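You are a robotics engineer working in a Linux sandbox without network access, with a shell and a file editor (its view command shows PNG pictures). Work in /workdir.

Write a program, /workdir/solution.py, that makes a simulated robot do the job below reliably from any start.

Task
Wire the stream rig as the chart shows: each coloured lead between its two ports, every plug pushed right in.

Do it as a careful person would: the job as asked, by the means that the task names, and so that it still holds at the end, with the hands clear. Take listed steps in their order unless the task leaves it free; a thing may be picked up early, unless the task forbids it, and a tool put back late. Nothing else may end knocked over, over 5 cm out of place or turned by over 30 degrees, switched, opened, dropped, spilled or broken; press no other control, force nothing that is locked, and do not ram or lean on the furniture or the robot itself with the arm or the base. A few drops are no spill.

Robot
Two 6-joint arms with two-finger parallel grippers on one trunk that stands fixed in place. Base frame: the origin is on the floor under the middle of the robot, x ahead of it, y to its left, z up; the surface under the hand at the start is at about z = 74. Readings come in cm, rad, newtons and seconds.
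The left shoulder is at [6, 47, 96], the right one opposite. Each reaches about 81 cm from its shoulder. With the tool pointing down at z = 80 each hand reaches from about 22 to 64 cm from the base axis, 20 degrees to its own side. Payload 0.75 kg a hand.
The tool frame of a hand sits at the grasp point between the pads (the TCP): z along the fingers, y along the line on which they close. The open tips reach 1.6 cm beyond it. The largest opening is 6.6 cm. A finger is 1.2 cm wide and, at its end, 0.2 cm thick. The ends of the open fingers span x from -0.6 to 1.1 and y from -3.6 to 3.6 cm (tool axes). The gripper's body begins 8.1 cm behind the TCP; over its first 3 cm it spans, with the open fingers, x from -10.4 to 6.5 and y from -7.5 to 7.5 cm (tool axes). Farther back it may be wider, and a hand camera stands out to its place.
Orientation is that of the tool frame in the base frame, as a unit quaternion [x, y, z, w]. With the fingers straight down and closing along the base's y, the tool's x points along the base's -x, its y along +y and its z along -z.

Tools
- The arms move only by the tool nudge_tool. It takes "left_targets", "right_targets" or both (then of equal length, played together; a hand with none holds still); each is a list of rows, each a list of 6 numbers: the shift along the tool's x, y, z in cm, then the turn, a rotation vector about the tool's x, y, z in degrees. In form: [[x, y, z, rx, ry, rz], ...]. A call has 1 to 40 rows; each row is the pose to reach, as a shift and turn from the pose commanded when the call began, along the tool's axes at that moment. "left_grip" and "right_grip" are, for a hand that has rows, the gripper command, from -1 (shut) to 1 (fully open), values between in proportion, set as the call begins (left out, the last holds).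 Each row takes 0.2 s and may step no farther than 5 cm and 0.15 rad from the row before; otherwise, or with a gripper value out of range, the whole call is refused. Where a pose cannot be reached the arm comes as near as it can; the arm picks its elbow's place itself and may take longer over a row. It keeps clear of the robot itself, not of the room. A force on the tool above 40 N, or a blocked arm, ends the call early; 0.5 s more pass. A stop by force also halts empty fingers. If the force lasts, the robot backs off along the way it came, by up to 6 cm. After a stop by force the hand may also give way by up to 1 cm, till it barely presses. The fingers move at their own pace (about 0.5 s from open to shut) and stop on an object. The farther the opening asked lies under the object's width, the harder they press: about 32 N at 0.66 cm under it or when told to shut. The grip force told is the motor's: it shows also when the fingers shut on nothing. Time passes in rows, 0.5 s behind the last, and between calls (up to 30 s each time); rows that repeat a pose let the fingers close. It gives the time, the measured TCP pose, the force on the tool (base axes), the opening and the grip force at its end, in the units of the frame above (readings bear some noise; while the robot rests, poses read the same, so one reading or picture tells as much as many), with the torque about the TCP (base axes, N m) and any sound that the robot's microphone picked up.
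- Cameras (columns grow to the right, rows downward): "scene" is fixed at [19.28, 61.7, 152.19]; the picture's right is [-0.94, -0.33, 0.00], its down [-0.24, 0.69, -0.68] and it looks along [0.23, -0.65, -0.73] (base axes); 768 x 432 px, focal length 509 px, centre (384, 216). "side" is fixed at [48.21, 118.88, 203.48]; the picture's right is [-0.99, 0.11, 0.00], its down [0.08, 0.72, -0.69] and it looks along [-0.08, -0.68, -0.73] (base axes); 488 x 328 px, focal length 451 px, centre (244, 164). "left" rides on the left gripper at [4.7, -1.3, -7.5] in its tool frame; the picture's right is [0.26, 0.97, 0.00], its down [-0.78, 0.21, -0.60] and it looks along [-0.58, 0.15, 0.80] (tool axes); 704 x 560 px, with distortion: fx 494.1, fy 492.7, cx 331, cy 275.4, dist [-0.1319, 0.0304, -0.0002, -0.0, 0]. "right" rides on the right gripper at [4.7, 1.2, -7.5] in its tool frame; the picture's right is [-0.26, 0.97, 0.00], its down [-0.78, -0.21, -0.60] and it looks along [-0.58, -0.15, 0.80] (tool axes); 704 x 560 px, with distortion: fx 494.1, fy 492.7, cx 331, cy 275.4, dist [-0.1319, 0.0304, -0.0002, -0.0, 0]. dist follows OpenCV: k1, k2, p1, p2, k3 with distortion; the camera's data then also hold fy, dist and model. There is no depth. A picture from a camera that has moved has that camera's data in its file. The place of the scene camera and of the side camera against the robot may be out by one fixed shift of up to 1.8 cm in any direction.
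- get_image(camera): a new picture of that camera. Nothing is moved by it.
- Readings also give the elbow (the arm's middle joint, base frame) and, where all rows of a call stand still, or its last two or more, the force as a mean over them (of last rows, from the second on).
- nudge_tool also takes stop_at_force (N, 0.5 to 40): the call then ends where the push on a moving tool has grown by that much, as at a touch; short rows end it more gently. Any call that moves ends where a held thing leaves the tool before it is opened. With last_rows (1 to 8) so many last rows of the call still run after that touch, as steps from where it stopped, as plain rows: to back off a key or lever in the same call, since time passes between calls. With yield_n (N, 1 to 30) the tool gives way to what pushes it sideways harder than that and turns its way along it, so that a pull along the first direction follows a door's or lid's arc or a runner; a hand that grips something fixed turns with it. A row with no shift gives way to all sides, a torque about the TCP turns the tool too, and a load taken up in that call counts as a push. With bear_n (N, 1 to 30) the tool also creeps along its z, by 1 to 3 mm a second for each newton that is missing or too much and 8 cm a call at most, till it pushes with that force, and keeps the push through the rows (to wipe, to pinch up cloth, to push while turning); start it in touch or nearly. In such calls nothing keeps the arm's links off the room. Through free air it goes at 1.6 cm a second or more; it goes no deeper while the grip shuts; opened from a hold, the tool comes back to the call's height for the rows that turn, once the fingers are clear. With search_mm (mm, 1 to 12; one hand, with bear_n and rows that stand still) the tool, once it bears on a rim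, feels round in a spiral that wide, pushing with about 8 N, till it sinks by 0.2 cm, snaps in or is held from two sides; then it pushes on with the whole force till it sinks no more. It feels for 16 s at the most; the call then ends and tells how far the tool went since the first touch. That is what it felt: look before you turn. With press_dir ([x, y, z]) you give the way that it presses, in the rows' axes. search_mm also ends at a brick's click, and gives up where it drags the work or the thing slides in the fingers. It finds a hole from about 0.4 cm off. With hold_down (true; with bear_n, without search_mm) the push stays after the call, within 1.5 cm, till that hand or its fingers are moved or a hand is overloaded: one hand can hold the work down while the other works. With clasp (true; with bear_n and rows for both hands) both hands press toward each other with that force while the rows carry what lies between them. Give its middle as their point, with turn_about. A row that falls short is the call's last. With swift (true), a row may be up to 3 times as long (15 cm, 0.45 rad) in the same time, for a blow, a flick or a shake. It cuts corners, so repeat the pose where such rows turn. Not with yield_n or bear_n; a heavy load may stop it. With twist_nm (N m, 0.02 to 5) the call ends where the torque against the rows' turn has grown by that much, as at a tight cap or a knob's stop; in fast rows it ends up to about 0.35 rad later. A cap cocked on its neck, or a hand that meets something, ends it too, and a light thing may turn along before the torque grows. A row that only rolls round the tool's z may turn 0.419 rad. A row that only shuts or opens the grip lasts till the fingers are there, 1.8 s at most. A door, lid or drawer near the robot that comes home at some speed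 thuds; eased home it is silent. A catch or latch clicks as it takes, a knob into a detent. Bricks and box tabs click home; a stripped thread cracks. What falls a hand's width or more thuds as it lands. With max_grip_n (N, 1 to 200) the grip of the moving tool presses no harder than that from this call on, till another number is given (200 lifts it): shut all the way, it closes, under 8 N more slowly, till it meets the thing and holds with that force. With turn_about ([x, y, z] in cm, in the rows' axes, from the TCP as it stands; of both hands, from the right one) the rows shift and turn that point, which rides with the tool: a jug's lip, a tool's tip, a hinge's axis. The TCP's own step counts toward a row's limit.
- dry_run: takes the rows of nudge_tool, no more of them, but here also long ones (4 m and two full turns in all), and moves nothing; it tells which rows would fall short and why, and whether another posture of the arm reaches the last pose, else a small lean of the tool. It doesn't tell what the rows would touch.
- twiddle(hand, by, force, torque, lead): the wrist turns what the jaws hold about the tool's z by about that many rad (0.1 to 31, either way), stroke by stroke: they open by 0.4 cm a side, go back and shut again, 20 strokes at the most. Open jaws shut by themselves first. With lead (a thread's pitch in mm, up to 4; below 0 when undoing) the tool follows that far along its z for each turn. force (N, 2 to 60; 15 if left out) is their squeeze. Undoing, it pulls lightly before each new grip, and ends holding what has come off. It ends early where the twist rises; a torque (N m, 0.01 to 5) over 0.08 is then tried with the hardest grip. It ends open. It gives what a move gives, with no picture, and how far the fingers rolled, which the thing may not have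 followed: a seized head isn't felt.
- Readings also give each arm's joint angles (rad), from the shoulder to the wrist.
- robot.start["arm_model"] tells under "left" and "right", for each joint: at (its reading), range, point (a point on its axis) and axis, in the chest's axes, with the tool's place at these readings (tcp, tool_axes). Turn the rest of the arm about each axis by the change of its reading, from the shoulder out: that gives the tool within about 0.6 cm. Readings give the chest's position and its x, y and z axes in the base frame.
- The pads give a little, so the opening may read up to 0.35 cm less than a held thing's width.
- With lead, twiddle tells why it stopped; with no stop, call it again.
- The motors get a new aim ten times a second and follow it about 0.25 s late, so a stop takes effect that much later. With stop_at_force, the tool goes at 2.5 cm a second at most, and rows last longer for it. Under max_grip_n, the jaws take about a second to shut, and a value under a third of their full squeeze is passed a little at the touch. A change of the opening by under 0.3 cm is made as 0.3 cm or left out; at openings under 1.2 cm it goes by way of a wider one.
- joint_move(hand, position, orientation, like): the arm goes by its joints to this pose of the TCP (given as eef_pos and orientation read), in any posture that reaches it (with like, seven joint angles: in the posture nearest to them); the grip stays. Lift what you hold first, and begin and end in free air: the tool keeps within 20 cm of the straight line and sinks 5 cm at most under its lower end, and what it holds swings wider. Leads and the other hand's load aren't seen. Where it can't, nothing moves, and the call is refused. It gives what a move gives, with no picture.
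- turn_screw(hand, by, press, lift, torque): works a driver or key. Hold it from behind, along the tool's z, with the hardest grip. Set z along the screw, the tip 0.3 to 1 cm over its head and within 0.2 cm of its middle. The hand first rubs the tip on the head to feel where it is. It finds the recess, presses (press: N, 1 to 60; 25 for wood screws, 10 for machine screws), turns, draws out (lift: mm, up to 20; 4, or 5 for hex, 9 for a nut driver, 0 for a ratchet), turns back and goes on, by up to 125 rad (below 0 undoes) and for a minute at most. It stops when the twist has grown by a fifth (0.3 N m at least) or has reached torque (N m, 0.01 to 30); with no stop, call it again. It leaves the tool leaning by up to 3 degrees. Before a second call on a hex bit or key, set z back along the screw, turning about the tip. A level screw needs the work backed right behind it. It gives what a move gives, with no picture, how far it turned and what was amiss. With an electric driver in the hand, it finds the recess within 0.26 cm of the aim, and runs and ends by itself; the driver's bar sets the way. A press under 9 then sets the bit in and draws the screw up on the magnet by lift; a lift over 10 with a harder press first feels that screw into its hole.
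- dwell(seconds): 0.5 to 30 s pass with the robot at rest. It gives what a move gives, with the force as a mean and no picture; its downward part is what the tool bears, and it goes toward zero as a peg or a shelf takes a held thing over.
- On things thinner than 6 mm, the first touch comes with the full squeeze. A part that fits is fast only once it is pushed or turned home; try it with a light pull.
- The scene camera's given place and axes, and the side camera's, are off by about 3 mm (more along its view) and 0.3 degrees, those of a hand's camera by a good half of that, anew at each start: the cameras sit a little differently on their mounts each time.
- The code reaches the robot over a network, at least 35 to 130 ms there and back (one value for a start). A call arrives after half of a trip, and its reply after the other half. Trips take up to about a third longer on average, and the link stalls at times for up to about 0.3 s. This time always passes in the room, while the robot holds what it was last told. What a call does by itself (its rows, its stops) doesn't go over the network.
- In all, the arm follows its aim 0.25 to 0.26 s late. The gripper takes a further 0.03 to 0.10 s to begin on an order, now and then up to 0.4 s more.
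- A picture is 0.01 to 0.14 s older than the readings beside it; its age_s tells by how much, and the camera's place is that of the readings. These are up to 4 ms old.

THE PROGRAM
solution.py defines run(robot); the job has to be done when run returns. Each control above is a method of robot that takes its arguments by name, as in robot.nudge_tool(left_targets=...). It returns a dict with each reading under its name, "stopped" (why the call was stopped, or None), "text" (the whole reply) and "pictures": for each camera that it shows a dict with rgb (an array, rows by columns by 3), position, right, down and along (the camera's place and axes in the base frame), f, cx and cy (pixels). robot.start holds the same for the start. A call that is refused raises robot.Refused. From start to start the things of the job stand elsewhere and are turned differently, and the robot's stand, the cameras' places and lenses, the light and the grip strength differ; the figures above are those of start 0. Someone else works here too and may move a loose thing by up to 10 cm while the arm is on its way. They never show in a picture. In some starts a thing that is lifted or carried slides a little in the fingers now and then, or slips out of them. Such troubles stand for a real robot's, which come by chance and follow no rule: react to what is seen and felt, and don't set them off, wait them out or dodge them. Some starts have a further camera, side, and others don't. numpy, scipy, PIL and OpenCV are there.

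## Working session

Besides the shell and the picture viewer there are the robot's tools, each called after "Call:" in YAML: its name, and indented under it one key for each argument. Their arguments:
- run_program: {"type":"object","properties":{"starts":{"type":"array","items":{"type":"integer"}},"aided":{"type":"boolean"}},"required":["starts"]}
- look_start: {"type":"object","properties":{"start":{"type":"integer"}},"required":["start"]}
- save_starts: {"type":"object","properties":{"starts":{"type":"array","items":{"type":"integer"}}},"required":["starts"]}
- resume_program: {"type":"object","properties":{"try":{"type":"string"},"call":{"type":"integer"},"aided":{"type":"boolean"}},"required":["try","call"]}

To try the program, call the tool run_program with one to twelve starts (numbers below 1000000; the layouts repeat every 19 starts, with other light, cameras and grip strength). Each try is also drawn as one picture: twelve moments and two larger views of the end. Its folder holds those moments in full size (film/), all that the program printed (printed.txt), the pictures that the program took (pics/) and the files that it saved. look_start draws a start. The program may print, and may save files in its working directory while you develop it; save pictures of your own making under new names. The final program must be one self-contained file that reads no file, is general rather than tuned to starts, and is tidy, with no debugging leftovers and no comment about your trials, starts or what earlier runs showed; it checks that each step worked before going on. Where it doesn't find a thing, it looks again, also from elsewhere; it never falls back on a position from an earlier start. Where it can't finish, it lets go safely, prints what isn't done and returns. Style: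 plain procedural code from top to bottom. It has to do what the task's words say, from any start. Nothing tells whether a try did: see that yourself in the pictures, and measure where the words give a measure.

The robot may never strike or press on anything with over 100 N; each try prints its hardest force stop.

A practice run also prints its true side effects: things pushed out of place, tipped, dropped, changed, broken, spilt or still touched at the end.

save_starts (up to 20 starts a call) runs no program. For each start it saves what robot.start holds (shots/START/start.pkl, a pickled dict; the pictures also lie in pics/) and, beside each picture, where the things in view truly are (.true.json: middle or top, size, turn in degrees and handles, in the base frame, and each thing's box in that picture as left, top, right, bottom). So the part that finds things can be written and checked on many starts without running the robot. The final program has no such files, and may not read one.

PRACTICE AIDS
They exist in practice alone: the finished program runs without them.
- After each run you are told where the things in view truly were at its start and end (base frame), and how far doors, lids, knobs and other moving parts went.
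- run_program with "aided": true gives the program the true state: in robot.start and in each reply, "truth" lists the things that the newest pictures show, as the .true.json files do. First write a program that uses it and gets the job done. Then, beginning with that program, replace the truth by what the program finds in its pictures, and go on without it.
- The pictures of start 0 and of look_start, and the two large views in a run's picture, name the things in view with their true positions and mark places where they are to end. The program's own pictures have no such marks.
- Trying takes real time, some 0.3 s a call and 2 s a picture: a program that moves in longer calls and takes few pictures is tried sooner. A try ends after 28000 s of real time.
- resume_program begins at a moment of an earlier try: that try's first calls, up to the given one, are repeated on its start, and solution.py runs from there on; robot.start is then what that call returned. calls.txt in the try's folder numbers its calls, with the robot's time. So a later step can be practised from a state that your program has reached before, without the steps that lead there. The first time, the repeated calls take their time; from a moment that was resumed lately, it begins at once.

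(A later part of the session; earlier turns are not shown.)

```bash
cd /workdir; cat src/5_plan.py src/debug_tail.py
```

```text
APEX_X, LAID_X, LAID_SPAN, DRAG_SPAN = -26.0, -10.0, 7.0, 16.5
PLACES = np.arange(-39, 39.1, 1.5)
BEAM = 200


def shoulder(job, hand):
    return apply(inverse(rig_pose(job)), job.arms[hand]["points"][1])


def nearest_pinch(job):
    """The least x at which a cable that runs across the table is easily pinched."""
    return max(TABLE_EDGE, TRUNK_X + 7 - rig_pose(job)[0, 3])


def stretching(stretch):
    return np.where(stretch < 59, np.maximum(0, stretch - 55) ** 2 / 12, 12)


def reach_costs(job, x, y, yaw=0.0):
    """A rough cost for holding a plug at these places, for each hand and lean (the last axis)."""
    return np.stack([awkward + stretching(np.hypot(x - back * np.cos(yaw) - shoulder(job, hand)[0], y - back * np.sin(yaw) - shoulder(job, hand)[1]))
                     for hand in HANDS for back, awkward in ((5.5, 0), (9.5, 0.05), (14, 0.3))], -1)


def lift_costs(job, y):
    """A rough cost for holding a whole lead up over these places, for each hand (the last axis)."""
    shoulders = np.array([shoulder(job, hand) for hand in HANDS])
    return stretching(np.sqrt((APEX_X + 12 - shoulders[:, 0]) ** 2 + (abs(y[:, None] - shoulders[:, 1]) - 14) ** 2 + (36 - shoulders[:, 2]) ** 2))


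def hemmed(state, rig, x, y):
    """How badly the seated plugs and the cables that hang from them hem in a plug that lies at this place, for each state."""
    near = np.clip((x + 8) / 3, 0, 1)[:, None]
    return ((1.5 + 4.5 * near) * np.clip(1 - abs(y[:, None] - rig.homes) / (2.8 + 2.7 * near), 0, 1) * state["seated"]).sum(1)


def overlap(first, second):
    return np.maximum(0, np.minimum(first[..., 1], second[..., 1]) - np.maximum(first[..., 0], second[..., 0]))


def unfinished(state):
    return ~(state["seated"][:, ::2] & state["seated"][:, 1::2])


def pulling(span, outward):
    """The cost of seating a lead's first plug, by how far it then is from its mate and how far it moves away from it."""
    return 0.14 * np.maximum(0, span - DRAG_SPAN) + 0.3 * (span > DRAG_SPAN) + 0.8 * np.clip(-outward - 1, 0, 10)


def outlook(state, rig):
    """A rough cost of what lies ahead: leads that are out of place, that cover others or that lie where others are to go."""
    y, extent, waiting = state["y"], state["extent"], ~(state["seated"][:, ::2] | state["seated"][:, 1::2])
    pulls = pulling((rig.homes - y[:, np.arange(len(rig.homes)) ^ 1]) * rig.ends, (rig.homes - y) * rig.ends)
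    pairs = waiting[..., None] & waiting[:, None] & ~np.eye(waiting.shape[1], dtype=bool)
    in_way = np.minimum(overlap(extent[:, :, None], rig.beds) / 3, 1) * pairs
    return ((np.minimum(np.minimum(pulls[:, ::2], pulls[:, 1::2]), 1.2) * waiting).sum(1) + 0.4 * np.minimum(in_way, in_way.swapaxes(1, 2)).sum((1, 2))
            + 0.3 * in_way.max(2).sum(1) + 0.5 * (state["under"].any(2) & waiting).sum(1))


def branch(states, allowed):
    """A copy of a state for each move that is allowed in it, and the moves."""
    parent, *move = np.nonzero(allowed)
    return {key: values[parent] for key, values in states.items()}, np.arange(len(parent)), *move


def lay(state, rig, lead, extent, move):
    """Notes a move after which this lead lies uppermost, across this stretch of the table; gives how far it overlaps each unfinished lead."""
    rows = np.arange(len(lead))
    covered = overlap(extent[:, None], state["extent"])
    covered[rows, lead] = 0
    state["extent"][rows, lead], state["moved"][rows, lead] = extent, True
    state["under"][rows, lead], state["under"][rows, :, lead] = False, covered > 1.8
    state["moves"][rows, (state["moves"][..., 0] < 0).argmax(1)] = move
    return covered * unfinished(state)


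def seatings(job, rig, states):
    """All states that seating one more plug leads to."""
    state, rows, plug = branch(states, ~states["seated"])
    x, y, yaw, seated = (state[key] for key in ("x", "y", "yaw", "seated"))
    lead, mate, end, home = plug // 2, plug ^ 1, rig.ends[plug], rig.homes[plug]
    first, span, fresh = ~seated[rows, mate], (home - y[rows, mate]) * end, ~state["moved"][rows, lead]
    reach = reach_costs(job, x[rows, plug], y[rows, plug], yaw[rows, plug]) + rig.at_port[plug]
    state["cost"] += (np.minimum(reach.min(1), rig.at_port[plug].min(1) + 2) + hemmed(state, rig, x[rows, plug], y[rows, plug])
                      + first * (pulling(span, (home - y[rows, plug]) * end) + (seated[:, ::2] ^ seated[:, 1::2]).sum(1))
                      + fresh * (rig.awkward[plug] + (rig.crowded[plug] * ~state["moved"]).sum(1))
                      + (state["under"][rows, lead] * (0.7 + 3 * unfinished(state))).sum(1))
    rest = np.clip(span, LAID_SPAN - 1, DRAG_SPAN)
    ahead = np.minimum(x[rows, mate] - 0.45 * (x[rows, plug] + 1.4), np.minimum(-3, np.sqrt(225 - (rest - 2) ** 2) - 16))
    for values, new in ((x, ahead), (y, home - end * rest), (yaw, -end * np.clip(0.075 * rest - 0.045 * ahead - 0.35, 0, 1.05))):
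        values[rows, mate] = np.where(first, new, values[rows, mate])
    y[rows, plug], seated[rows, plug] = home, True
    before, after = state["extent"][rows, lead], np.sort(np.c_[home, y[rows, mate]], 1) + [-1.5, 1.5]
    swept = overlap(np.c_[np.minimum(before, after)[:, 0], np.maximum(before, after)[:, 1]][:, None], state["extent"]) * unfinished(state)
    swept[rows, lead] = 0
    covered = lay(state, rig, lead, after, np.c_[plug, np.full(len(plug), np.nan)])
    state["cost"] += (0.6 * np.minimum(covered, 4) + 0.12 * first[:, None] * np.minimum(swept, 8)).sum(1)
    return state | {"total": state["cost"] + outlook(state, rig)}


def carryings(job, rig, states):
    """All states that carrying one whole lead to another place leads to."""
    seated = states["seated"]
    free = ~(seated[:, ::2] | seated[:, 1::2]) & (~(seated[:, ::2] ^ seated[:, 1::2]).any(1) | ~states["moved"].any(1))[:, None]
    state, rows, lead, place = branch(states, free[..., None] & np.isfinite(PLACES))
    plugs, goal, fresh = 2 * lead[:, None] + [0, 1], PLACES[place], ~state["moved"][rows, lead]
    x, y, sides = np.full(len(lead), LAID_X), state["y"][rows[:, None], plugs].mean(1), goal[:, None] + [LAID_SPAN / 2, -LAID_SPAN / 2]
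    reach = lift_costs(job, y) + rig.at_place[place]
    state["cost"] += (1 + reach.min(1) + np.where(fresh, rig.tiresome[lead], rig.again) + sum(hemmed(state, rig, x, side) for side in sides.T) / 2
                      + 0.05 * np.maximum(0, abs(goal) - 35) + (state["under"][rows, lead] * (2 + 4 * unfinished(state))).sum(1))
    for key, new in (("x", LAID_X), ("y", sides), ("yaw", 0)):
        state[key][rows[:, None], plugs] = new
    covered = lay(state, rig, lead, sides[:, ::-1] + [-1.2, 1.2], np.c_[2 * lead, goal])
    state["cost"] += np.minimum(0.3 * covered, 1.2).sum(1)
    return state | {"total": state["cost"] + outlook(state, rig)}


def best_states(groups, count):
    """The cheapest of these states, leaving out those that are nearly alike."""
    states = {key: np.concatenate([group[key] for group in groups]) for key in groups[0]}
    order = np.argsort(states["total"])
    traits = np.c_[(states["y"][:, ::2] / 4).round(), states["seated"], states["moved"]][order]
    keep = order[np.sort(np.unique((traits @ np.sin(np.arange(traits.shape[1]) + 1)).round(6), return_index=True)[1])[:count]]
    return {key: values[keep] for key, values in states.items()}


def plan(job, table):
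    """The moves that wire the rig without burying or tangling a lead: (plug, None) seats a plug, (plug, y) carries its lead to y."""
    plugs = table.plugs
    homes = np.float32([PORTS[plug["port"]]["y"] for plug in plugs])
    x, y, _ = np.float32([[middle(plug) for plug in plugs]]).transpose(2, 0, 1)
    yaw = np.float32([[heading(plug["pose"]) for plug in plugs]])
    rig = SimpleNamespace(homes=homes, ends=np.resize(np.int8([1, -1]), len(plugs)), beds=homes.reshape(-1, 2)[:, ::-1] + np.float32([-1.5, 1.5]),
                          at_port=reach_costs(job, -1.4, homes), at_place=lift_costs(job, PLACES), crowded=table.crowded,
                          again=0.3 + max(0, nearest_pinch(job) - APEX_X) / 2,
                          awkward=np.array([1.2 * job.misses[plug["port"]] + 2 * (abs(plug["pose"][2, 2]) < 0.5) + 4 * ("lost" in plug) for plug in plugs]) + 4 * (abs(yaw[0]) > 1.75),
                          tiresome=np.array([0.5 * job.carries[colour] + np.clip(nearest_pinch(job) - line[len(line) // 2, 0], 0, 2) for colour, line in table.lines.items()]))
    states = {"x": x, "y": y, "yaw": yaw, "extent": np.float32([[(line[:, 1].min() - 0.6, line[:, 1].max() + 0.6) for line in table.lines.values()]]),
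              "seated": np.array([[plug["port"] in job.gaps for plug in plugs]]), "moved": np.zeros((1, len(plugs) // 2), bool),
              "under": table.under[None], "cost": np.zeros(1), "moves": np.full((1, 5 * len(plugs), 2), -1, np.float32)}
    while not states["seated"].all():
        wired = [seatings(job, rig, states)]
        for _ in range(4):
            states = best_states([carryings(job, rig, states)], BEAM // 3)
            wired.append(seatings(job, rig, states))
        states = best_states(wired, BEAM)
    job.plan_cost = states["total"][0] if "total" in states else 0
    return [(plugs[int(plug)], None if np.isnan(y) else y) for plug, y in states["moves"][0] if plug >= 0]


def knots(job, table):
    """For each pair of leads, whether each lies under the other, directly or by way of other loose leads."""
    loose = np.array([plug["port"] not in job.gaps for plug in table.plugs]).reshape(-1, 2).any(1)
    below = table.under
    for lead in np.flatnonzero(loose):
        below = below | np.outer(below[:, lead], below[lead])
    return below & below.T & ~np.eye(len(loose), dtype=bool)


def unhookings(job, table):
    """Moves that undo a crossing between knotted leads: an end that lies uppermost is swung about the first place where it is held down.
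    Gives their costs, the plugs' numbers and the places (x, y, yaw) for the plugs, cheapest first."""
    knotted, lines, moves = knots(job, table), list(table.lines.values()), []
    for number, plug in enumerate(table.plugs):
        lead, size = number // 2, PLUGS[plug["kind"]]
        line = lines[lead][::-1] if number % 2 else lines[lead]
        passes = sorted((len(line) - 2 - k if number % 2 else k, margin, other) for k, margin, other in table.passes[lead])
        held = next((k for k, margin, _ in passes if margin < 0), 0)
        undone = sum(k < held and knotted[lead, other] for k, _, other in passes)
        if plug["port"] in job.gaps or "lost" in plug or not undone or not 30 < held < len(line) - 25:
            continue
        pivot = max(held - 8, (held + 1 + max(k for k, _, _ in passes if k < held)) // 2)
        others = [line[pivot + 5:] if other == lead else lines[other] for other in range(len(lines))]
        things = np.vstack([np.c_[other, np.full(len(other), 0.25)] for other in others] +
                           [[*along(other, -back)[:2], 0.9] for other in table.plugs if other is not plug for back in (0, 1.3, 2.6)])
        for yaw, more in itertools.product(np.arange(-1.5, 1.51, 0.04), (0, -1.5, 1.5, 3)):
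            tip = line[pivot] + (pivot * CELL + more) * np.array([np.cos(yaw), np.sin(yaw)])
            leg = np.linspace(tip, line[pivot], pivot)
            made = np.array([len(meetings(leg[[0, -1]], other)) for other in others])
            place = np.r_[tip - (size["tip"] + size["long"] / 2) * np.array([np.cos(yaw), np.sin(yaw)]), yaw]
            if made @ knotted[lead] < undone and not made[lead] and tip[0] < -1.2 and place[0] > TABLE_EDGE + 4 and abs(place[1]) < 42:
                gap = (np.linalg.norm(leg[:22, None] - things[:, :2], axis=2) - things[:, 2]).min() - size["wide"] / 2
                bend = abs(wrapped(yaw - course(line, pivot) - np.pi))
                cost = (0.7 * (made.sum() - undone) + 1.5 * max(0, 1.2 - gap) + 0.8 * bend ** 2 + 0.15 * abs(more) + 0.3 * abs(yaw)
                        + table.crowded[number].sum() + 1.2 * job.misses[plug["port"]] + 0.5 * job.unhooked[plug["port"]])
                moves.append((cost, number, tuple(place)))
    return sorted(moves)

# ---------------- development wrapper ----------------
import resource, pickle, time, sys, traceback
np.set_printoptions(precision=2, suppress=True, linewidth=200)
_LOG, _TR, _JOB, _V, _TABLES = [], open("trace.txt", "w"), [], [], []
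def _t(*a): print(*a, file=_TR, flush=True)
def _ypr(p): return np.degrees(Rotation.from_matrix(p[:3, :3]).as_euler("ZYX"))
def _wrap(name, after=None, before=None):
    f = globals()[name]
    def g(*a, **k):
        if before: before(*a, **k)
        r = f(*a, **k)
        if after: after(r, *a, **k)
        return r
    globals()[name] = g
def _caller():
    n = [f.name for f in traceback.extract_stack() if f.name not in ("g", "_caller", "<lambda>", "drive", "next_step", "<listcomp>") and not f.name.startswith("_a")]
    return "/".join(n[n.index("_run") + 2:][-3:]) if "_run" in n else ""
def _a_study(v, job, hand, pic):
    if not _JOB: _JOB.append(job)
    ok, jpg = cv2.imencode(".jpg", pic["rgb"], [cv2.IMWRITE_JPEG_QUALITY, 98, cv2.IMWRITE_JPEG_SAMPLING_FACTOR, cv2.IMWRITE_JPEG_SAMPLING_FACTOR_444])
    _LOG.append(dict(tag=_caller(), hand=hand, pic={k: x for k, x in pic.items() if k != "rgb"}, png=jpg, camera=v["camera"], tool=v["camera"] @ inverse(mount(job, hand)),
                     width=job.reading[hand + "_width"], gaps=dict(job.gaps), held=job.held and dict(job.held), fits=[], errors=job.errors.copy(), clock=job.reading["clock"]))
    v["id"] = len(_LOG) - 1
    d = step_between(v["guess"], v["camera"]) if "guess" in v else np.zeros(6)
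    _t(f"   pic {v['id']} {hand[0]} {_LOG[-1]['tag']} marks {v['marks']} {v['sure']}", d[:3])
def _a_nudge(stop, job, hand, rows, opening=None, **k):
    r = job.reading; T = tool_pose(job, hand); e = Rotation.from_matrix(T[:3, :3] @ DOWN.T).as_euler("ZXY", degrees=True)
    extra = " ".join(l for l in r["text"].split("\n") if not l.startswith(("left", "right", "chest", "clock", "stop")))
    if job.held and job.held["hand"] == hand:
        P = T @ job.held["pose"]; extra += f" | tip {apply(P, [PLUGS[job.held['kind']]['tip'], 0, 0]) - seat(job.held['port'])[:3, 3]} {_ypr(P).round(1)}"
    _t(f"      {r['clock']:.1f} {hand[0]} {_caller()}", T[:3, 3], (e * [1, 1, -1]).round(0), "F", np.round(r[hand + "_contact_force"]), "w", r[hand + "_width"], (stop or "")[:80], extra)
def _nm(p): return ("K" if p["colour"] == "black" else p["colour"][0].upper()) + ("lr"[p["port"] != _JOB[0].wiring.index(p["colour"])] if "port" in p else "")
def _pl(p): return f"{_nm(p)}({middle(p)[0]:.1f},{middle(p)[1]:.1f},{heading(p['pose']) * 57.3:.0f}{'E' * int(abs(p['pose'][2, 2]) < .5)};{p.get('worth', 0):.2f})"
def _a_note(r, job, views):
    for v in views: _LOG[v["id"]]["fits"] += [(p["kind"], p["pose"], 1) for ps in job.loose.values() for p in ps]
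    _t("   loose", " ".join(_pl(p) for ps in job.loose.values() for p in ps), "lacking", r)
_FITS = []
def _a_fit(fit, v, *a, **k): _FITS.append((v["id"], fit)); del _FITS[:-12]
def _best(n):
    k, fit = max([f for f in _FITS[-n:] if f[0] == _FITS[-1][0]], key=lambda f: f[1]["match"]); _LOG[k]["fits"].append((fit["kind"], fit["pose"], fit["match"]))
    return f"at {fit['pose'][:3, 3]} ypr {_ypr(fit['pose']).round(1)} match {fit['match']:.2f} seen {fit['seen']:.2f}"
def _a_gap(r, job, v, port, outs):
    s = _best(len(outs))
    if len(outs) > 1 or r is None or r > 0.3: _t("   gap", "near" if len(outs) > 1 else "far", job.wiring[port], port, r and round(r, 2), s)
def _a_survey(T, job):
    cs = [_nm(p)[0] for p in T.plugs[::2]]; live = [any(p["port"] not in job.gaps for p in T.plugs[k:k + 2]) for k in range(0, len(T.plugs), 2)]
    _TABLES.append(dict(plugs=T.plugs, lines=T.lines, under=T.under, passes=T.passes, crowded=T.crowded, pics=[k for k, e in enumerate(_LOG) if e["tag"].startswith("survey/look")][-2:], gaps=dict(job.gaps), clock=job.reading["clock"], errors=job.errors.copy(), arms=job.arms))
    _t(f"   plan #{len(_TABLES) - 1} | un", *[f"{cs[a]}<{cs[b]}" for a, b in zip(*np.nonzero(T.under)) if live[a] or live[b]], *["lost" + _nm(p) for p in T.plugs if "lost" in p])
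def _a_plan(r, job, T): _t(f"   moves {getattr(job, 'plan_cost', 0):.1f}", " ".join(_nm(p) + ("" if y is None else ">%d" % y) for p, y in r))
_wrap("survey", _a_survey)
def _a_again(r, job, plug, hand, tilt):
    _LOG[r[1]["id"]]["fits"].append((r[0]["kind"], r[0]["pose"], 1)); _t("   again", _pl(r[0]), "z", r[0]["pose"][2, 3].round(2), _ypr(r[0]["pose"]).round(0))
_wrap("study", _a_study); _wrap("nudge", _a_nudge); _wrap("note_plugs", _a_note); _wrap("fit_plug", _a_fit); _wrap("gap_at", _a_gap); _wrap("plan", _a_plan); _wrap("find_again", _a_again)
_wrap("see_held", lambda r, job: _t("   held", _best(12), "shift", (inverse(_V[0]) @ job.held["pose"])[:3, 3], _ypr(inverse(_V[0]) @ job.held["pose"]).round(1)), lambda job: _V.__setitem__(slice(None), [job.held["pose"]]))
_wrap("handle", before=lambda job, table, plug, place=None: _t(f"== {job.reading['clock']:.0f}s", _pl(plug)))
_wrap("move_plug", before=lambda job, plug, place=None, height=None: height and _t(f"== {job.reading['clock']:.0f}s UNHOOK", _pl(plug)))
_wrap("carry", before=lambda job, table, colour, y: _t(f"== {job.reading['clock']:.0f}s carry {colour} %.0f,%.0f>%.0f" % (*table.lines[colour][len(table.lines[colour]) // 2], y)))
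_wrap("tug", before=lambda job, table, plug: _t("   drag"))
_wrap("take_cable", before=lambda job, colour, hand, route: _t("   pinch", hand, route[0][:3, 3], route[-1][:3, 3]))
_wrap("push_again", before=lambda job, port: _t(f"== {job.reading['clock']:.0f}s push_again", port, job.gaps[port]))
_wrap("take_hold", before=lambda job, hand, plug, tilt, room, entry=None, lift=0.2: _t("   take", hand, round(np.degrees(tilt)), np.array(room), lift))
_wrap("overlay", lambda r, view, plug: (r[0] is not None or r[1]) and _t("   overlay", view["id"], r[0] is not None and "%.1f,%.1f" % tuple(r[0][:2]), "%.1f" % r[1]))
_wrap("put_down", before=lambda job, place=None: _t("   put", None if place is None else "%.1f,%.1f,%d" % (*middle(job.held | {"pose": place})[:2], heading(place) * 57.3)))
_wrap("shove", lambda r, job, trim, lag: _t("   shove", job.held["port"], job.held["kind"], r))
_wrap("recover", before=lambda job: sys.exc_info()[0] is not Amiss and (_t("!! AMISS BUG", traceback.format_exc()), print(traceback.format_exc()[-400:])))
_init = Amiss.__init__
def _amiss(self, *a): _t("!! AMISS", *a); _init(self, *a)
Amiss.__init__ = _amiss
_main = run
def _run(robot):
    t = time.time()
    try: _main(robot)
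    finally:
        pickle.dump(_LOG, open("log.pkl", "wb")); pickle.dump(_TABLES, open("tables.pkl", "wb"))
        print(f"real {time.time() - t:.0f}s cpu {time.process_time():.0f}s pics {len(_LOG)} rss {resource.getrusage(resource.RUSAGE_SELF).ru_maxrss // 1024}")
        if _JOB: _t("rig", rig_pose(_JOB[0])[:3, 3], _JOB[0].errors[3], "gaps", {k: round(g, 2) for k, g in sorted(_JOB[0].gaps.items())})
run = _run
```

```bash
cd /workdir; sed -n 1,330p src/6_job.py
```

```text
CHART_SCALE = 0.531
CARRY_Z = 11.0
HOME = 0.15
PINCH = 2.4
STEPS = 80


def read_chart(views):
    """The colour of the lead at each port, from the row of plug marks on the chart; None if it can't be made out."""
    z, y = np.meshgrid(np.arange(14, 40, 0.1), np.arange(-40, 40, 0.1), indexing="ij")
    wall = np.dstack([np.full(z.shape, WALL_X), y, z])
    totals, counts = np.zeros((len(HUES), *z.shape)), np.zeros(z.shape)
    for view in views:
        _, across, up = np.moveaxis(plane_points(view["camera"], 0, WALL_X), 2, 0)
        view = tint(view, (abs(across) < 18) & (up > 12) & (up < 26))
        pixels = project(view["camera"], wall)
        seen = sample(view["free"], pixels) > 0.99
        totals += [sample(view[colour], pixels) * seen for colour in HUES]
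        counts += seen
    covers = np.array([cv2.blur(total / np.maximum(counts, 1), (5, 15)) for total in totals])
    ink, unseen = covers.max(0), cv2.blur(np.float32(counts == 0), (5, 15))
    marks = np.int32(np.round([10 * CHART_SCALE * port["y"] for port in PORTS]))
    gaps = (marks[1:] + marks[:-1]) // 2
    score = np.mean([np.roll(ink, -k, 1) for k in marks], 0) - np.mean([np.roll(ink + unseen, -k, 1) for k in gaps], 0)
    row, column = np.unravel_index(score[:, 200:-200].argmax(), score[:, 200:-200].shape)
    found = covers[:, row, column + 200 + marks]
    wiring = [list(HUES)[k] for k in found.argmax(0)]
    pairs = [[port["kind"] for port, lead in zip(PORTS, wiring) if lead == colour] for colour in set(wiring)]
    clear = (found.max(0) - np.sort(found, 0)[-2]).min() > 0.3
    return wiring if clear and all(len(kinds) == 2 and kinds[0] == kinds[1] for kinds in pairs) else None


def first_reachable(job, hand, poses):
    return next((pose for pose in poses if np.isfinite(strain(job, hand, pose, 6.6))), None)


def view_from(job, hand, x, y, z, tilt):
    """A picture from about this place, or from the nearest one that the hand can reach."""
    pose = first_reachable(job, hand, (frame(attitude(np.radians(tilt + more), -0.25 * SIDE[hand]), [x, y + SIDE[hand] * aside, z])
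                                       for aside in range(0, 40, 3) for more in (0, 10, -10)))
    if pose is None:
        raise Amiss(f"the {hand} hand can't get to its lookout")
    take_turn(job, hand)
    travel(job, hand, pose, 6.6)
    return look(job, hand)


def find_bearings(job):
    """Finds the rig, learns each arm's errors and reads the chart."""
    for hand in HANDS:
        look(job, hand)
    walls = []
    for attempt in range(3):
        for hand in HANDS:
            side = SIDE[hand]
            for x, y, z, tilt in ((-18, 12, 29, 0), (-15, 5, 14, 35), (-18, 30, 29, 0)):
                view_from(job, hand, x - 2 * attempt, side * (y + 3 * attempt), z, tilt)
            walls.append(view_from(job, hand, -15 + 2 * attempt, side * (8 + 3 * attempt), 36 - 3 * attempt, 52))
        wiring = read_chart(walls) or read_chart(walls[-2:])
        if wiring and all(sum(sighting[0] == hand for sighting in job.sightings) >= 3 for hand in HANDS):
            job.wiring = wiring
            return
    raise Amiss("the rig or its chart can't be made out")


def ports_of(job, colour):
    return [port for port, lead in enumerate(job.wiring) if lead == colour]


def seated(job, port):
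    return {"colour": job.wiring[port], "kind": PORTS[port]["kind"], "pose": seat(port, job.gaps.get(port, 0)), "port": port}


def hold(kind, tilt, lift=0.2):
    """The hand's pose in the plug's frame: the pads on the body's sides, their lowest corner a little above its underside."""
    sine, cosine, size = np.sin(tilt), np.cos(tilt), PLUGS[kind]
    z = lift - size["tall"] / 2 + 1.6 * cosine + max(0.76 * sine, -0.26 * sine)
    depth = (z - 0.25 * sine - 0.1) / cosine
    return frame(attitude(tilt), [0.25 * cosine - depth * sine - size["long"] / 2 - 0.2, 0, z])


def upright(plug):
    """The plug's pose without its roll, and no lower than the table."""
    yaw, pitch, _ = Rotation.from_matrix(plug["pose"][:3, :3]).as_euler("ZYX")
    position = plug["pose"][:3, 3] + [0, 0, max(0, PLUGS[plug["kind"]]["tall"] / 2 - middle(plug)[2])]
    return frame(Rotation.from_euler("ZY", [yaw, pitch]).as_matrix(), position)


def lookout(grasp):
    return raised(grasp @ frame(position=[1.0, 0, -7.0]), 8.0)


def beneath(job, points):
    """Whether any of these points would meet a plug that is in its port if it went straight up or down."""
    x, y, _ = points[points[:, 2] < PORT_Z + 1].T
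    sizes = [(PLUGS[PORTS[port]["kind"]], PORTS[port]["y"]) for port in job.gaps]
    return any(((x > -size["long"] - BOOT - 0.2) & (abs(y - at) < size["wide"] / 2 + 0.15)).any() for size, at in sizes)


def choose_grip(job, plug, target, hands=HANDS):
    """The cheapest hand and tilt with which the plug can be both taken and brought to the target pose."""
    kind, best = plug["kind"], (np.inf, None, None)
    wide = PLUGS[kind]["wide"]
    for hand in hands:
        for tilt in np.radians([15, 10, 20, 25, 30, 35, 40, 45, 0, -10]):
            grasp, end = upright(plug) @ hold(kind, tilt), target @ hold(kind, tilt)
            barred = cramped(job, grasp) or middle(plug)[2] < PORT_Z - 1 and beneath(job, apply(grasp, hand_points(wide + 1.2)))
            cost = np.inf if barred else 3 * abs(tilt - np.radians(17))
            for pose, opening in ((end, wide), (grasp, wide + 1.4), (lookout(grasp), 6.6), (raised(grasp, CARRY_Z), wide),
                                  (raised(frame(position=[-3, 0, 0]) @ end, CARRY_Z), wide)):
                cost += strain(job, hand, pose, opening) if cost < best[0] else 0
            if cost < best[0]:
                best = (cost, hand, tilt)
    return best


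def gap_at(job, view, port, outs):
    """How far the plug stands out of its port in this picture; None if no plug is seen there."""
    near = np.linalg.norm(view["camera"][:3, 3] - seat(port)[:3, 3]) < 30
    spread = np.diag([0.6, 0.06, 0.04, 0.02, 0.02, 0.02]) ** 2
    fits = [fit_plug(view, job.wiring[port], PORTS[port]["kind"], seat(port, out), spread, (14, 8, 5, 4) if near else (5, 4)) for out in outs]
    fit = max(fits, key=lambda fit: fit["match"])
    return -fit["pose"][0, 3] if fit["match"] > 0.55 and fit["seen"] > 0.4 else None


def inspect(job, port):
    """Looks closely at a port and notes how far its plug stands out, or that none is in it; likewise for the ports beside it."""
    plug = seated(job, port)
    _, hand, tilt = choose_grip(job, plug, plug["pose"])
    if hand is None:
        raise Amiss(f"{PORTS[port]['name']} is out of reach")
    take_turn(job, hand)
    job.checked.discard(port)
    for aside in (0, 3):
        travel(job, hand, frame(position=[0, aside * SIDE[hand], aside]) @ lookout(seat(port) @ hold(plug["kind"], tilt)), 6.6)
        view = tint(look(job, hand))
        for other in [port] + [other for other in job.gaps if 0 < abs(PORTS[other]["y"] - PORTS[port]["y"]) < 5]:
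            gap = gap_at(job, view, other, np.arange(0, PLUGS[PORTS[other]["kind"]]["tip"], 0.5))
            if gap is not None and (other == port or gap < HOME):
                job.gaps[other] = gap
                job.checked.add(other)
        if port in job.checked:
            return view
    job.gaps.pop(port, None)
    return view


def without_seated(job, view):
    hidden = np.zeros(SIZE[::-1], np.uint8)
    for port in job.gaps:
        corners = apply(seated(job, port)["pose"], np.vstack(PARTS[PORTS[port]["kind"]][:2]) * [1, 1.2, 1.2])
        if ((corners - view["camera"][:3, 3]) @ view["camera"][:3, 2]).min() > 1:
            cv2.fillPoly(hidden, [cv2.convexHull(np.int32(project(view["camera"], corners)))], 1)
    return view | {"clear": view["clear"] & (hidden == 0)}


def note_plugs(job, views):
    """Brings the loose plugs up to date; those not seen stay where they were, with little worth. Gives the colours that lack one."""
    views, lacking = [without_seated(job, view) for view in views], []
    for colour in sorted(set(job.wiring)):
        ports = [port for port in ports_of(job, colour) if port not in job.gaps]
        fits = [fit for view in views for fit in find_plugs(view, colour, PORTS[ports[0]]["kind"])] if ports else []
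        for fit in fits:
            fit["worth"] -= 0.25 * sum(blank == colour and np.linalg.norm(middle(fit) - spot) < 2 for blank, spot in job.blanks)
        known = [plug | {"worth": min(plug["worth"], 0.62)} for plug in job.loose.get(colour, [])]
        job.loose[colour] = best_plugs(fits + known, len(ports))
        lacking += [colour] * (len(job.loose[colour]) < len(ports))
    return lacking


def search(job, colour):
    """Looks for this lead's plugs: in its ports, then over the table from nearer by, and from other places each time."""
    job.searches += 1
    for port in set(ports_of(job, colour)) - set(job.gaps):
        if colour not in note_plugs(job, [inspect(job, port)]):
            return
    near = np.mean([middle(plug)[1] for plug in job.loose[colour]] or [PORTS[port]["y"] for port in ports_of(job, colour)])
    x, aside, z, tilt = ((-22, 4, 24, 0), (-15, 0, 22, 10), (-20, -5, 16, 25))[job.searches % 3]
    for y in sorted(np.array([32, 11, -11, -32]) + aside, key=lambda y: abs(y - near)):
        view = view_from(job, "left" if y + rig_pose(job)[1, 3] > 0 else "right", x, y, z, tilt)
        if colour not in note_plugs(job, [tint(view)]):
            return


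def survey(job):
    """Looks down on the table with both hands: are the seated plugs still in, and how do the leads lie? Leaves out leads not found."""
    for hand in HANDS:
        park(job, hand)
    views = [tint(look(job, hand)) for hand in HANDS]
    for port in set(job.gaps) - job.checked:
        gap = gap_at(job, views[PORTS[port]["y"] < 0], port, [job.gaps[port]])
        if gap is None or gap > 0.45:
            inspect(job, port)
    lacking = note_plugs(job, views)
    if lacking:
        search(job, lacking[job.searches // 3 % len(lacking)])
    covers, seen = map_table(views)
    plugs = []
    for colour, found in job.loose.items():
        home = {port: rooted(views, seated(job, port)) for port in ports_of(job, colour) if port in job.gaps}
        loose = [rooted(views, plug) for plug in found]
        if len(home) + len(loose) == 1:
            loose.append(lost_mate(covers, seen, *home.values(), *loose))
        if home or loose:
            loose.sort(key=lambda plug: middle(plug)[1])
            plugs += [home.get(port) or loose.pop() | {"port": port} for port in ports_of(job, colour)]
    return describe_table(covers, seen, plugs)


def crowding(table, colour):
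    """How much of the table round each cell is taken by the other leads."""
    return cv2.blur(np.float32(np.max([cover for other, cover in table.covers.items() if other != colour], 0)), (17, 17))


def resting_place(job, table, plug, place):
    """A pose for the plug near this place (x, y, yaw) on the table: in reach, and as free of other leads as can be."""
    steps = np.array([(x, y, -share * place[2]) for x in (0, -1.5, 1.5, -3, -5) for y in (0, -1, 1, -2, 2) for share in (0, 0.4, 0.8)])
    costs = 3 * crowding(table, plug["colour"])[cell_of(place + steps)] + abs(steps) @ [0.08, 0.12, 0.8]
    best = (np.inf, None)
    for k in np.argsort(costs)[:50]:
        there = plug | {"pose": lying(plug["kind"], *place + steps[k])}
        if costs[k] < best[0]:
            cost = costs[k] + 0.3 * choose_grip(job, plug, there["pose"])[0] + 0.1 * min(choose_grip(job, there, seat(plug["port"]))[0], 20)
            best = min(best, (cost, there["pose"]), key=lambda option: option[0])
    return best[1]


def find_again(job, plug, hand, tilt):
    """Goes over the plug; gives it as it is seen from there, and the picture."""
    take_turn(job, hand)
    colour, spot = plug["colour"], middle(plug)
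    travel(job, hand, lookout(upright(plug) @ hold(plug["kind"], tilt)), 6.6)
    view = without_seated(job, tint(look(job, hand)))
    fits = find_plugs(view, colour, plug["kind"]) + [fit_lying(view, colour, plug["kind"], *spot[:2], heading(plug["pose"]))]
    found = best_plugs([fit for fit in fits if np.linalg.norm(middle(fit) - spot) < 2.5], 1)
    job.loose[colour] = [other for other in job.loose[colour] if np.linalg.norm(middle(other) - spot) > 1] + found
    if not found:
        job.blanks.append((colour, spot))
        raise Amiss(f"the {colour} plug is not where it was seen")
    return plug | found[0], view


def finger_room(view, plug):
    """How far the left and the right finger may stand off the plug's sides without landing on something else."""
    reaches = np.arange(0.3, 1.7, 0.1)
    zone = finger_zone(plug, reaches)
    taken = sample(obstacles(view, HUES), project(view["camera"], zone)).reshape(zone.shape[:3]).max(2) > 0.5
    return np.clip(np.where(taken.any(1), reaches[taken.argmax(1)], 2) / 2 - 0.1, 0.3, 0.7)


def overlay(view, plug):
    """If other leads lie over the plug: where shut fingers get in under them (else None), and how far to draw it back before lifting it."""
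    size, bore = PLUGS[plug["kind"]], HOLES[plug["kind"]][0] / 2
    ahead, across = np.meshgrid(np.arange(-4, 6, 0.1), np.arange(-4, 4.01, 0.1), indexing="ij")
    points = apply(upright(plug), np.dstack([ahead - size["long"] / 2, across, np.full(ahead.shape, size["tall"] / 2 + 0.2)]))
    others = obstacles(view, set(HUES) - {plug["colour"]})
    taken = (sample(others, project(view["camera"], points)) > 0.5) & ((ahead < size["long"] / 2 - 0.5) | (abs(across) > bore + 0.2))
    end, over = size["long"] / 2 + size["tip"], taken & (abs(across) < size["wide"] / 2 + 0.3)
    distance = np.hypot(1.3 * ahead, across) + 9 * cv2.dilate(np.uint8(taken), np.ones((17, 11), np.uint8))
    entry = np.array([ahead.flat[distance.argmin()], across.flat[distance.argmin()], 0]) if (over & (abs(ahead) < 0.9)).sum() > 10 else None
    over &= (ahead > -0.9) & (ahead < end)
    crossed = min((over & (across > 0.1)).sum(), (over & (across < -0.1)).sum()) > 3
    return entry, end + 0.7 - max(0, ahead[over].min()) if crossed else 0


def take_hold(job, hand, plug, tilt, room, entry=None, lift=0.2):
    """Grips the plug by the sides of its body; with an entry, the fingers come down there shut and part what lies on the plug."""
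    colour, size = plug["colour"], PLUGS[plug["kind"]]
    grasp = upright(plug) @ frame(position=[0, (room[0] - room[1]) / 2, 0]) @ hold(plug["kind"], tilt, lift)
    if entry is None:
        settle(job, hand, raised(grasp, grasp[2, 3] + 2.0), 0.2, opening=size["wide"] + sum(room))
    else:
        above = raised(grasp, grasp[2, 3] + size["tall"] + 0.15 - lift)
        beside = frame(position=upright(plug)[:3, :3] @ entry) @ above
        go(job, hand, raised(beside, beside[2, 3] + 3.5), opening=0)
        for pose in (beside, above):
            settle(job, hand, pose, 0.15, 2, 1.2)
        grip(job, hand, size["wide"] + sum(room))
    left = settle(job, hand, grasp, 0.2, 1, 1.2)
    if 0.2 < left < 1:
        left = settle(job, hand, grasp, 0.2, 1, 1.2)
    if left > 0.6 or not -0.3 < grip(job, hand, 0) - size["wide"] < 0.1:
        let_go(job, hand, size["wide"])
        raise Amiss(f"the {colour} plug was not gripped properly")
    held = inverse(tool_pose(job, hand)) @ upright(plug)
    job.held = plug | {"hand": hand, "pose": frame(attitude(np.arctan2(held[2, 0], -held[0, 0])).T, held[:3, 3] * [1, 0, 1])}


def let_go(job, hand, wide):
    grip(job, hand, wide + 1.1)
    job.held = None
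    go(job, hand, shifted(tool_pose(job, hand), np.r_[-0.5, 0, 3, 0, 0, 0]), 1.5)


def carrying(job, pose):
    """The hand's pose at which the held plug has this pose."""
    return pose @ inverse(job.held["pose"])


def see_held(job):
    """A picture of the plug in the fingers. Gives its true pose and the correction from true poses to the arm's reckoning."""
    hand, colour, kind, held = (job.held[key] for key in ("hand", "colour", "kind", "pose"))
    if job.reading[f"{hand}_width"] < PLUGS[kind]["wide"] - 0.5:
        raise Amiss(f"the {colour} plug slipped out")
    view = tint(look(job, hand))
    tool = view["camera"] @ inverse(mount(job, hand))
    axes = np.kron(np.eye(2), (tool @ held)[:3, :3])
    spread = axes @ np.diag([0.5, 0.2, 0.3, 0.015, 0.06, 0.012]) ** 2 @ axes.T
    fits = [fit_plug(view, colour, kind, tool @ held, spread, (20, 10, 5, 4))]
    if fits[0]["match"] < 0.8:
        fits += [fit_plug(view, colour, kind, tool @ held @ frame(turn([0, pitch, 0]), [x, 0, -1.5 * pitch]), spread, (20, 10, 5, 4))
                 for x in (-0.7, 0, 0.7) for pitch in (-0.25, 0, 0.25)]
    best = max(fits, key=lambda fit: fit["match"])
    if best["match"] < 0.55:
        raise Amiss(f"the {colour} plug can't be made out in the fingers")
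    job.held["pose"] = inverse(tool) @ best["pose"]
    return best["pose"], tool_pose(job, hand) @ inverse(tool)


def tip_of(job, trim):
    """Where the held plug's tip is, from its port's mouth."""
    pose = inverse(trim) @ tool_pose(job, job.held["hand"]) @ job.held["pose"]
    return apply(pose, [PLUGS[job.held["kind"]]["tip"], 0, 0]) - seat(job.held["port"])[:3, 3]


def before_port(job, distance):
    """The hand's pose with the plug's tip this far from its port, on a slant along which no joint has to turn back."""
    slant = 0.12 * max(0, distance - 0.6)
    pose = seat(job.held["port"], PLUGS[job.held["kind"]]["tip"] + distance)
    return carrying(job, shifted(pose, np.r_[0, -SIDE[job.held["hand"]] * slant, slant, 0, 0, 0]))
```

```bash
cd /workdir; sed -n 330,620p src/6_job.py
```

```text
    return carrying(job, shifted(pose, np.r_[0, -SIDE[job.held["hand"]] * slant, slant, 0, 0, 0]))


def line_up(job, aim):
    """Creeps up to the port and sets the tip into its mouth; gives the correction of poses and the joints' lag."""
    hand = job.held["hand"]
    go(job, hand, before_port(job, 3.2), 1.5)
    senses = np.sign(angles_for(job, hand, before_port(job, 0)) - angles_for(job, hand, before_port(job, 2)))
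    lag = creep(job, hand, before_port(job, 1.9), senses * PLAY, senses, 1.0)
    lag = creep(job, hand, before_port(job, 1.3), lag, senses, 0.6)
    trim = frame(position=aim) @ see_held(job)[1]
    if not np.isfinite(strain(job, hand, carrying(job, seat(job.held["port"])), PLUGS[job.held["kind"]]["wide"] - 0.3, 0.05)):
        raise Amiss(f"the {job.held['colour']} plug sits badly in the fingers")
    for distance, gain in ((0.8, 0.5), (0.35, 0.5), (-0.3, 0)):
        lag = creep(job, hand, trim @ before_port(job, distance), lag, senses, gain)
    return trim, lag


def shove(job, trim, lag):
    """Pushes the held plug straight in, harder as long as it stands still; True if it was heard to snap home."""
    hand, tip = job.held["hand"], PLUGS[job.held["kind"]]["tip"]
    force, depth = 3, tip_of(job, trim)[0]
    for _ in range(14):
        if "snap" in job.reading["text"] or force > (12 if depth < 0.3 else 29):
            break
        goal = trim @ before_port(job, -min(tip, max(depth, 0) + 0.6))
        press(job, hand, goal, job.held["pose"][:3, 3], force, lag)
        before, depth = depth, tip_of(job, trim)[0]
        force = force + 5 if depth - before < 0.2 else max(3, force - 2)
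    return "snap" in job.reading["text"]


def plug_in(job, entered):
    """Pushes the held plug home, lining it up anew as often as it sticks, and lets go of it."""
    hand, port, size = job.held["hand"], job.held["port"], PLUGS[job.held["kind"]]
    aim, jams = np.zeros(3), 0
    for _ in range(8):
        trim, lag = (see_held(job)[1], job.lag[hand]) if entered else line_up(job, aim)
        snapped = shove(job, trim, lag)
        pose = seat(port) if snapped else see_held(job)[0]
        go(job, hand, tool_pose(job, hand), 0.7)
        if pose[0, 3] > -HOME:
            job.gaps[port] = 0
            return let_go(job, hand, size["wide"])
        miss = apply(pose, [size["tip"], 0, 0]) - seat(port)[:3, 3]
        jams += miss[0] > 0.45
        entered = miss[0] > 0.45 and not entered
        if not entered:
            aim = np.clip(aim - 0.5 * miss * [0, 1, 1], -0.25, 0.25)
            go(job, hand, shifted(tool_pose(job, hand), np.r_[-miss[0] - 1.2, 0, 0, 0, 0, 0]), 1.0)
            if jams > 3 or jams > 1 and miss[0] > size["tip"] - 0.6:
                break
    raise Amiss(f"the {job.held['colour']} plug did not go into {PORTS[port]['name']}")


def put_down(job, place=None):
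    """Lays the held plug on the table, at the given place or else under the hand and clear of the rig."""
    plug, hand = job.held, job.held["hand"]
    if job.reading[f"{hand}_width"] > 0.5:
        now = tool_pose(job, hand) @ plug["pose"]
        place = lying(plug["kind"], min(now[0, 3] - 1.5, -9), now[1, 3], heading(now)) if place is None else place
        goal = carrying(job, place)
        swing(job, hand, raised(goal, tool_pose(job, hand)[2, 3]))
        settle(job, hand, raised(goal, goal[2, 3] + 0.15), 0.3, 2, 1.5)
        job.loose[plug["colour"]].append(plug | {"pose": place, "worth": 0.62})
    let_go(job, hand, PLUGS[plug["kind"]]["wide"])


def choose_pinch(job, table, colour, line, stations, route_from):
    """The cheapest hand and route for pinching a cable at one of these points of its line, given with their costs."""
    others = np.max([cover for other, cover in table.covers.items() if other != colour], 0)
    options, best = [], (np.inf, None, None)
    for k, extra in stations:
        zone = apply(lying("JACK", *line[k], course(line, k)), np.mgrid[-2.4:-0.7:0.2, -1.6:1.7:0.2, :1].reshape(3, -1).T)
        extra += 12 * others[cell_of(zone)].mean() + 3 * (1 - table.covers[colour][cell_of(line[k])]) + 20 * max(0, TABLE_EDGE + 0.5 - line[k, 0])
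        options += [(extra + 1.5 * abs(tilt), k, tilt, yaw) for tilt in np.radians([0, 15, 30, 42, -15, -25]) for yaw in (0, np.pi)]
    for extra, k, tilt, yaw in sorted(options):
        route = route_from(k, lying("JACK", *line[k], course(line, k) + yaw) @ hold("JACK", tilt, 0))
        for hand in HANDS:
            cost = np.inf if cramped(job, route[0]) or any(beneath(job, apply(pose, hand_points(PINCH))) for pose in route) else extra
            for pose in route:
                cost += strain(job, hand, pose, PINCH) / 2 if cost < best[0] else 0
            if cost < best[0]:
                best = (cost, hand, route)
    return best


def take_cable(job, colour, hand, route):
    """Sets the fingertips on the table either side of a cable, pinches it and takes it along the route; back, if the way is barred."""
    take_turn(job, hand)
    job.checked.clear()
    travel(job, hand, raised(route[0], route[0][2, 3] + 3), PINCH)
    settle(job, hand, raised(route[0], route[0][2, 3] + 0.9), 0.25, 2, 1.2)
    nudge(job, hand, [np.r_[-0.12 * k * route[0][2, :3], 0, 0, 0].tolist() for k in range(1, 12)], stop_at_force=10)
    passed = [raised(route[0], route[0][2, 3] + 1)]
    try:
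        if not 0.15 < grip(job, hand, 0) < 0.55:
            passed = []
            raise Amiss(f"the {colour} cable was not pinched properly")
        job.loose[colour] = []
        for pose in route[1:]:
            swing(job, hand, pose, 2.0)
            passed.append(pose)
    except Amiss:
        for pose in passed[::-1] if job.reading[f"{hand}_width"] > 0.15 else []:
            swing(job, hand, pose, 2.0)
        raise
    finally:
        let_go(job, hand, 0.7)


def carry_route(line, k, grasp, y):
    """From a grasp at this point of a lead: up over its plugs, across to y, and down backward so that the plugs come to face the rig."""
    half = len(line) // 2
    ahead, hang = line[[half - 60, half + 60]].mean(0) - line[half], CELL * max(k, len(line) - k) - 1.7
    across, held = course(line, half, 20), frame(position=[*-line[k], 0]) @ grasp
    axis = wrapped(across + np.copysign(np.pi / 2, ahead @ [-np.sin(across), np.cos(across)]))
    up = [frame(turn([0, lean, 0]), [*np.minimum(line[k] + share * ahead, [-13, np.inf]), z])
          for share, z, lean in ((0.2, 7, 0), (0.7, 15, -0.2), (1.2, hang + 5, -0.4))]
    down = [frame(turn([0, lean, 0]) @ turn([0, 0, -axis]), [APEX_X + way, y, z])
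            for way, z, lean in ((13, hang + 5, -0.4), (hang - 1, hang + 1, -0.4), (hang - 7, hang - 3.5, -0.2), (5, 9, 0), (0, 1, 0))]
    return [grasp] + [pose @ held for pose in up + down]


def carry(job, table, colour, y):
    """Lifts a whole lead by its middle and lays it down at y, or as far toward there as one hand can take it.
    A lead whose middle can't be pinched is first drawn farther onto the table by a plug."""
    line, half = table.lines[colour], len(table.lines[colour]) // 2
    job.carries[colour] += 1
    job.misses[colour] += 1
    stations = [(k, abs(k - half) / 4) for k in range(half - 15, half + 16, 3)]
    for share in (1, 0.8, 0.6, 0.4) if job.misses[colour] % 3 else ():
        goal = line[half, 1] + share * (y - line[half, 1])
        _, hand, route = choose_pinch(job, table, colour, line, stations, lambda k, grasp: carry_route(line, k, grasp, goal))
        if hand:
            take_cable(job, colour, hand, route)
            for key in colour, *ports_of(job, colour):
                job.misses[key] = 0
            return
    plug = min((plug for plug in table.plugs if plug["colour"] == colour and "lost" not in plug),
               key=lambda plug: middle(plug)[0] + 5 * job.misses[plug["port"]])
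    pull = 4 + 1.5 * max(0, nearest_pinch(job) - line[half, 0])
    handle(job, table, plug, np.array([min(middle(plug)[0] + pull, -6), middle(plug)[1], 0.5 * heading(plug["pose"])]))


def tug(job, table, plug):
    """Draws a plug that can't be taken as it lies into the open, or back onto the table, by its cable."""
    colour, x = plug["colour"], middle(plug)[0]
    shift, lift = (-6, 1) if x > -14 else (4, 1) if x > TABLE_EDGE + 2 else (12, 12)
    line = table.lines[colour][::1 if plug["port"] == ports_of(job, colour)[0] else -1]

    def route_from(k, grasp):
        held, spin = frame(position=[*-line[k], 0]) @ grasp, turn([0, 0, np.clip(-wrapped(course(line, k) + np.pi), -1, 1)])
        there = [max(line[k, 0] + shift, APEX_X) if shift < 0 else min(line[k, 0] + shift, -10), line[k, 1]]
        return [grasp, raised(grasp, grasp[2, 3] + lift), frame(spin, [*there, lift]) @ held, frame(spin, [*there, 1]) @ held]
    _, hand, route = choose_pinch(job, table, colour, line, [(k, k / 20) for k in range(40, len(line) - 50, 5)], route_from)
    if hand is None:
        raise Amiss(f"the {colour} lead is out of reach")
    take_cable(job, colour, hand, route)


def move_plug(job, plug, place=None, height=CARRY_Z):
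    """Takes a loose plug at this height to the given pose on the table, or else into its port."""
    colour, port, size = plug["colour"], plug["port"], PLUGS[plug["kind"]]
    target, lift = seat(port) if place is None else place, 0.6 if job.misses[port] % 3 else 0.2
    plug, view = find_again(job, plug, *choose_grip(job, plug, target)[1:])
    job.misses[port] += 1
    _, hand, tilt = choose_grip(job, plug, target, [view["hand"]])
    if hand is None:
        raise Amiss(f"the {colour} plug is out of reach")
    entry, back = overlay(view, plug)
    while back < 6 and beneath(job, apply(upright(plug), np.mgrid[-size["long"]:size["tip"] + 0.4:0.3, -0.8:0.9:0.8, :1].reshape(3, -1).T - [back, 0, 0])):
        back += 0.5
    job.checked.clear()
    take_hold(job, hand, plug, tilt, finger_room(view, plug), entry, lift)
    job.misses[port] = 0
    job.loose[colour] = [other for other in job.loose[colour] if np.linalg.norm(middle(other) - middle(plug)) > 1]
    if back:
        go(job, hand, frame(position=upright(plug)[:3, :3] @ [-back, 0, 0.1]) @ tool_pose(job, hand), 1.5)
    go(job, hand, raised(tool_pose(job, hand), height), 2.0)
    if place is not None:
        return put_down(job, place)
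    swing(job, hand, raised(before_port(job, 4), height))
    plug_in(job, False)
    inspect(job, port)


def handle(job, table, plug, spot=None):
    """Takes a loose plug to its port or to about this spot (x, y, yaw); one that is hard to take is first laid better, or tugged."""
    port = plug["port"]
    awkward, y, home = job.misses[port] % 3, middle(plug)[1], PORTS[port]["y"]
    if spot is None and (awkward or choose_grip(job, plug, seat(port))[1] is None):
        spot = np.array([LAID_X, np.median([y + np.clip(home - y, -3, 3), home, -rig_pose(job)[1, 3]]), 0.5 * heading(plug["pose"])])
    place = None if spot is None else resting_place(job, table, plug, spot)
    if "lost" in plug or spot is not None and place is None or awkward == 2 or abs(plug["pose"][2, 2]) < 0.5 and not awkward:
        job.misses[port] += 1
        tug(job, table, plug)
    else:
        move_plug(job, plug, place)


def unhook(job, table):
    """Undoes a crossing between leads that are wound round each other; False if there is none that can be undone."""
    for _, number, spot in unhookings(job, table)[:40] if job.unhooked.total() < 12 else ():
        plug = table.plugs[number]
        place = lying(plug["kind"], *spot)
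        if choose_grip(job, plug, place)[1]:
            job.unhooked[plug["port"]] += 1
            move_plug(job, plug, place, 8.0 if job.gaps else 5.5)
            return True
    return False


def push_again(job, port):
    """Takes hold of a plug that stands out of its port and pushes it home."""
    inspect(job, port)
    if job.gaps.get(port, 0) > HOME:
        plug = seated(job, port)
        _, hand, tilt = choose_grip(job, plug, seat(port))
        if hand is None:
            raise Amiss(f"{PORTS[port]['name']} is out of reach")
        take_turn(job, hand)
        travel(job, hand, lookout(plug["pose"] @ hold(plug["kind"], tilt)))
        take_hold(job, hand, plug, tilt, (0.55, 0.55))
        del job.gaps[port]
        job.checked.clear()
        plug_in(job, True)
        inspect(job, port)


def next_step(job):
    """Does whatever comes next; True once every plug has been seen to be home."""
    ajar = [port for port, gap in job.gaps.items() if gap > HOME]
    unchecked = sorted(set(job.gaps) - job.checked)
    if job.wiring is None:
        find_bearings(job)
    elif ajar:
        push_again(job, ajar[0])
    elif len(job.gaps) < len(PORTS):
        table = survey(job)
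        for plug, y in [] if unhook(job, table) else plan(job, table)[:1]:
            if y is None:
                handle(job, table, plug)
            else:
                carry(job, table, plug["colour"], y)
    elif unchecked:
        inspect(job, unchecked[unchecked[1:2] == [unchecked[0] + 1]])
    else:
        return True


def recover(job):
    """Lays down what is held, or else just lets go of it."""
    if job.held:
        hand = job.held["hand"]
        try:
            put_down(job)
        except Amiss:
            grip(job, hand, 3.2)
            job.held = None


def withdraw(job):
    """Takes both hands up and clear of the work."""
    for hand in HANDS:
        try:
            park(job, hand)
        except Amiss as trouble:
            print(f"The {hand} hand could not be parked: {trouble}.")


def run(robot):
    job = SimpleNamespace(robot=robot, reading=robot.start, arms={hand: load_arm(robot.start, hand) for hand in HANDS},
                          lag={hand: np.zeros(6) for hand in HANDS}, errors=np.zeros(28), doubt=np.diag(PRIOR ** 2), sightings=[],
                          wiring=None, gaps={}, checked=set(), loose={}, blanks=[], held=None, misses=Counter(), carries=Counter(),
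                          unhooked=Counter(), searches=0)
    done, last_trouble = False, None
    for _ in range(STEPS):
        try:
            done = next_step(job)
        except Exception as trouble:
            last_trouble = trouble
            recover(job)
        if done:
            break
    withdraw(job)
    if done:
        print("Every plug was seen to be home in its port.")
    else:
        print("Not done:", ", ".join(port["name"] for k, port in enumerate(PORTS) if job.gaps.get(k, 1) > HOME) or "the last check",
              f"(last trouble: {last_trouble}).")
```

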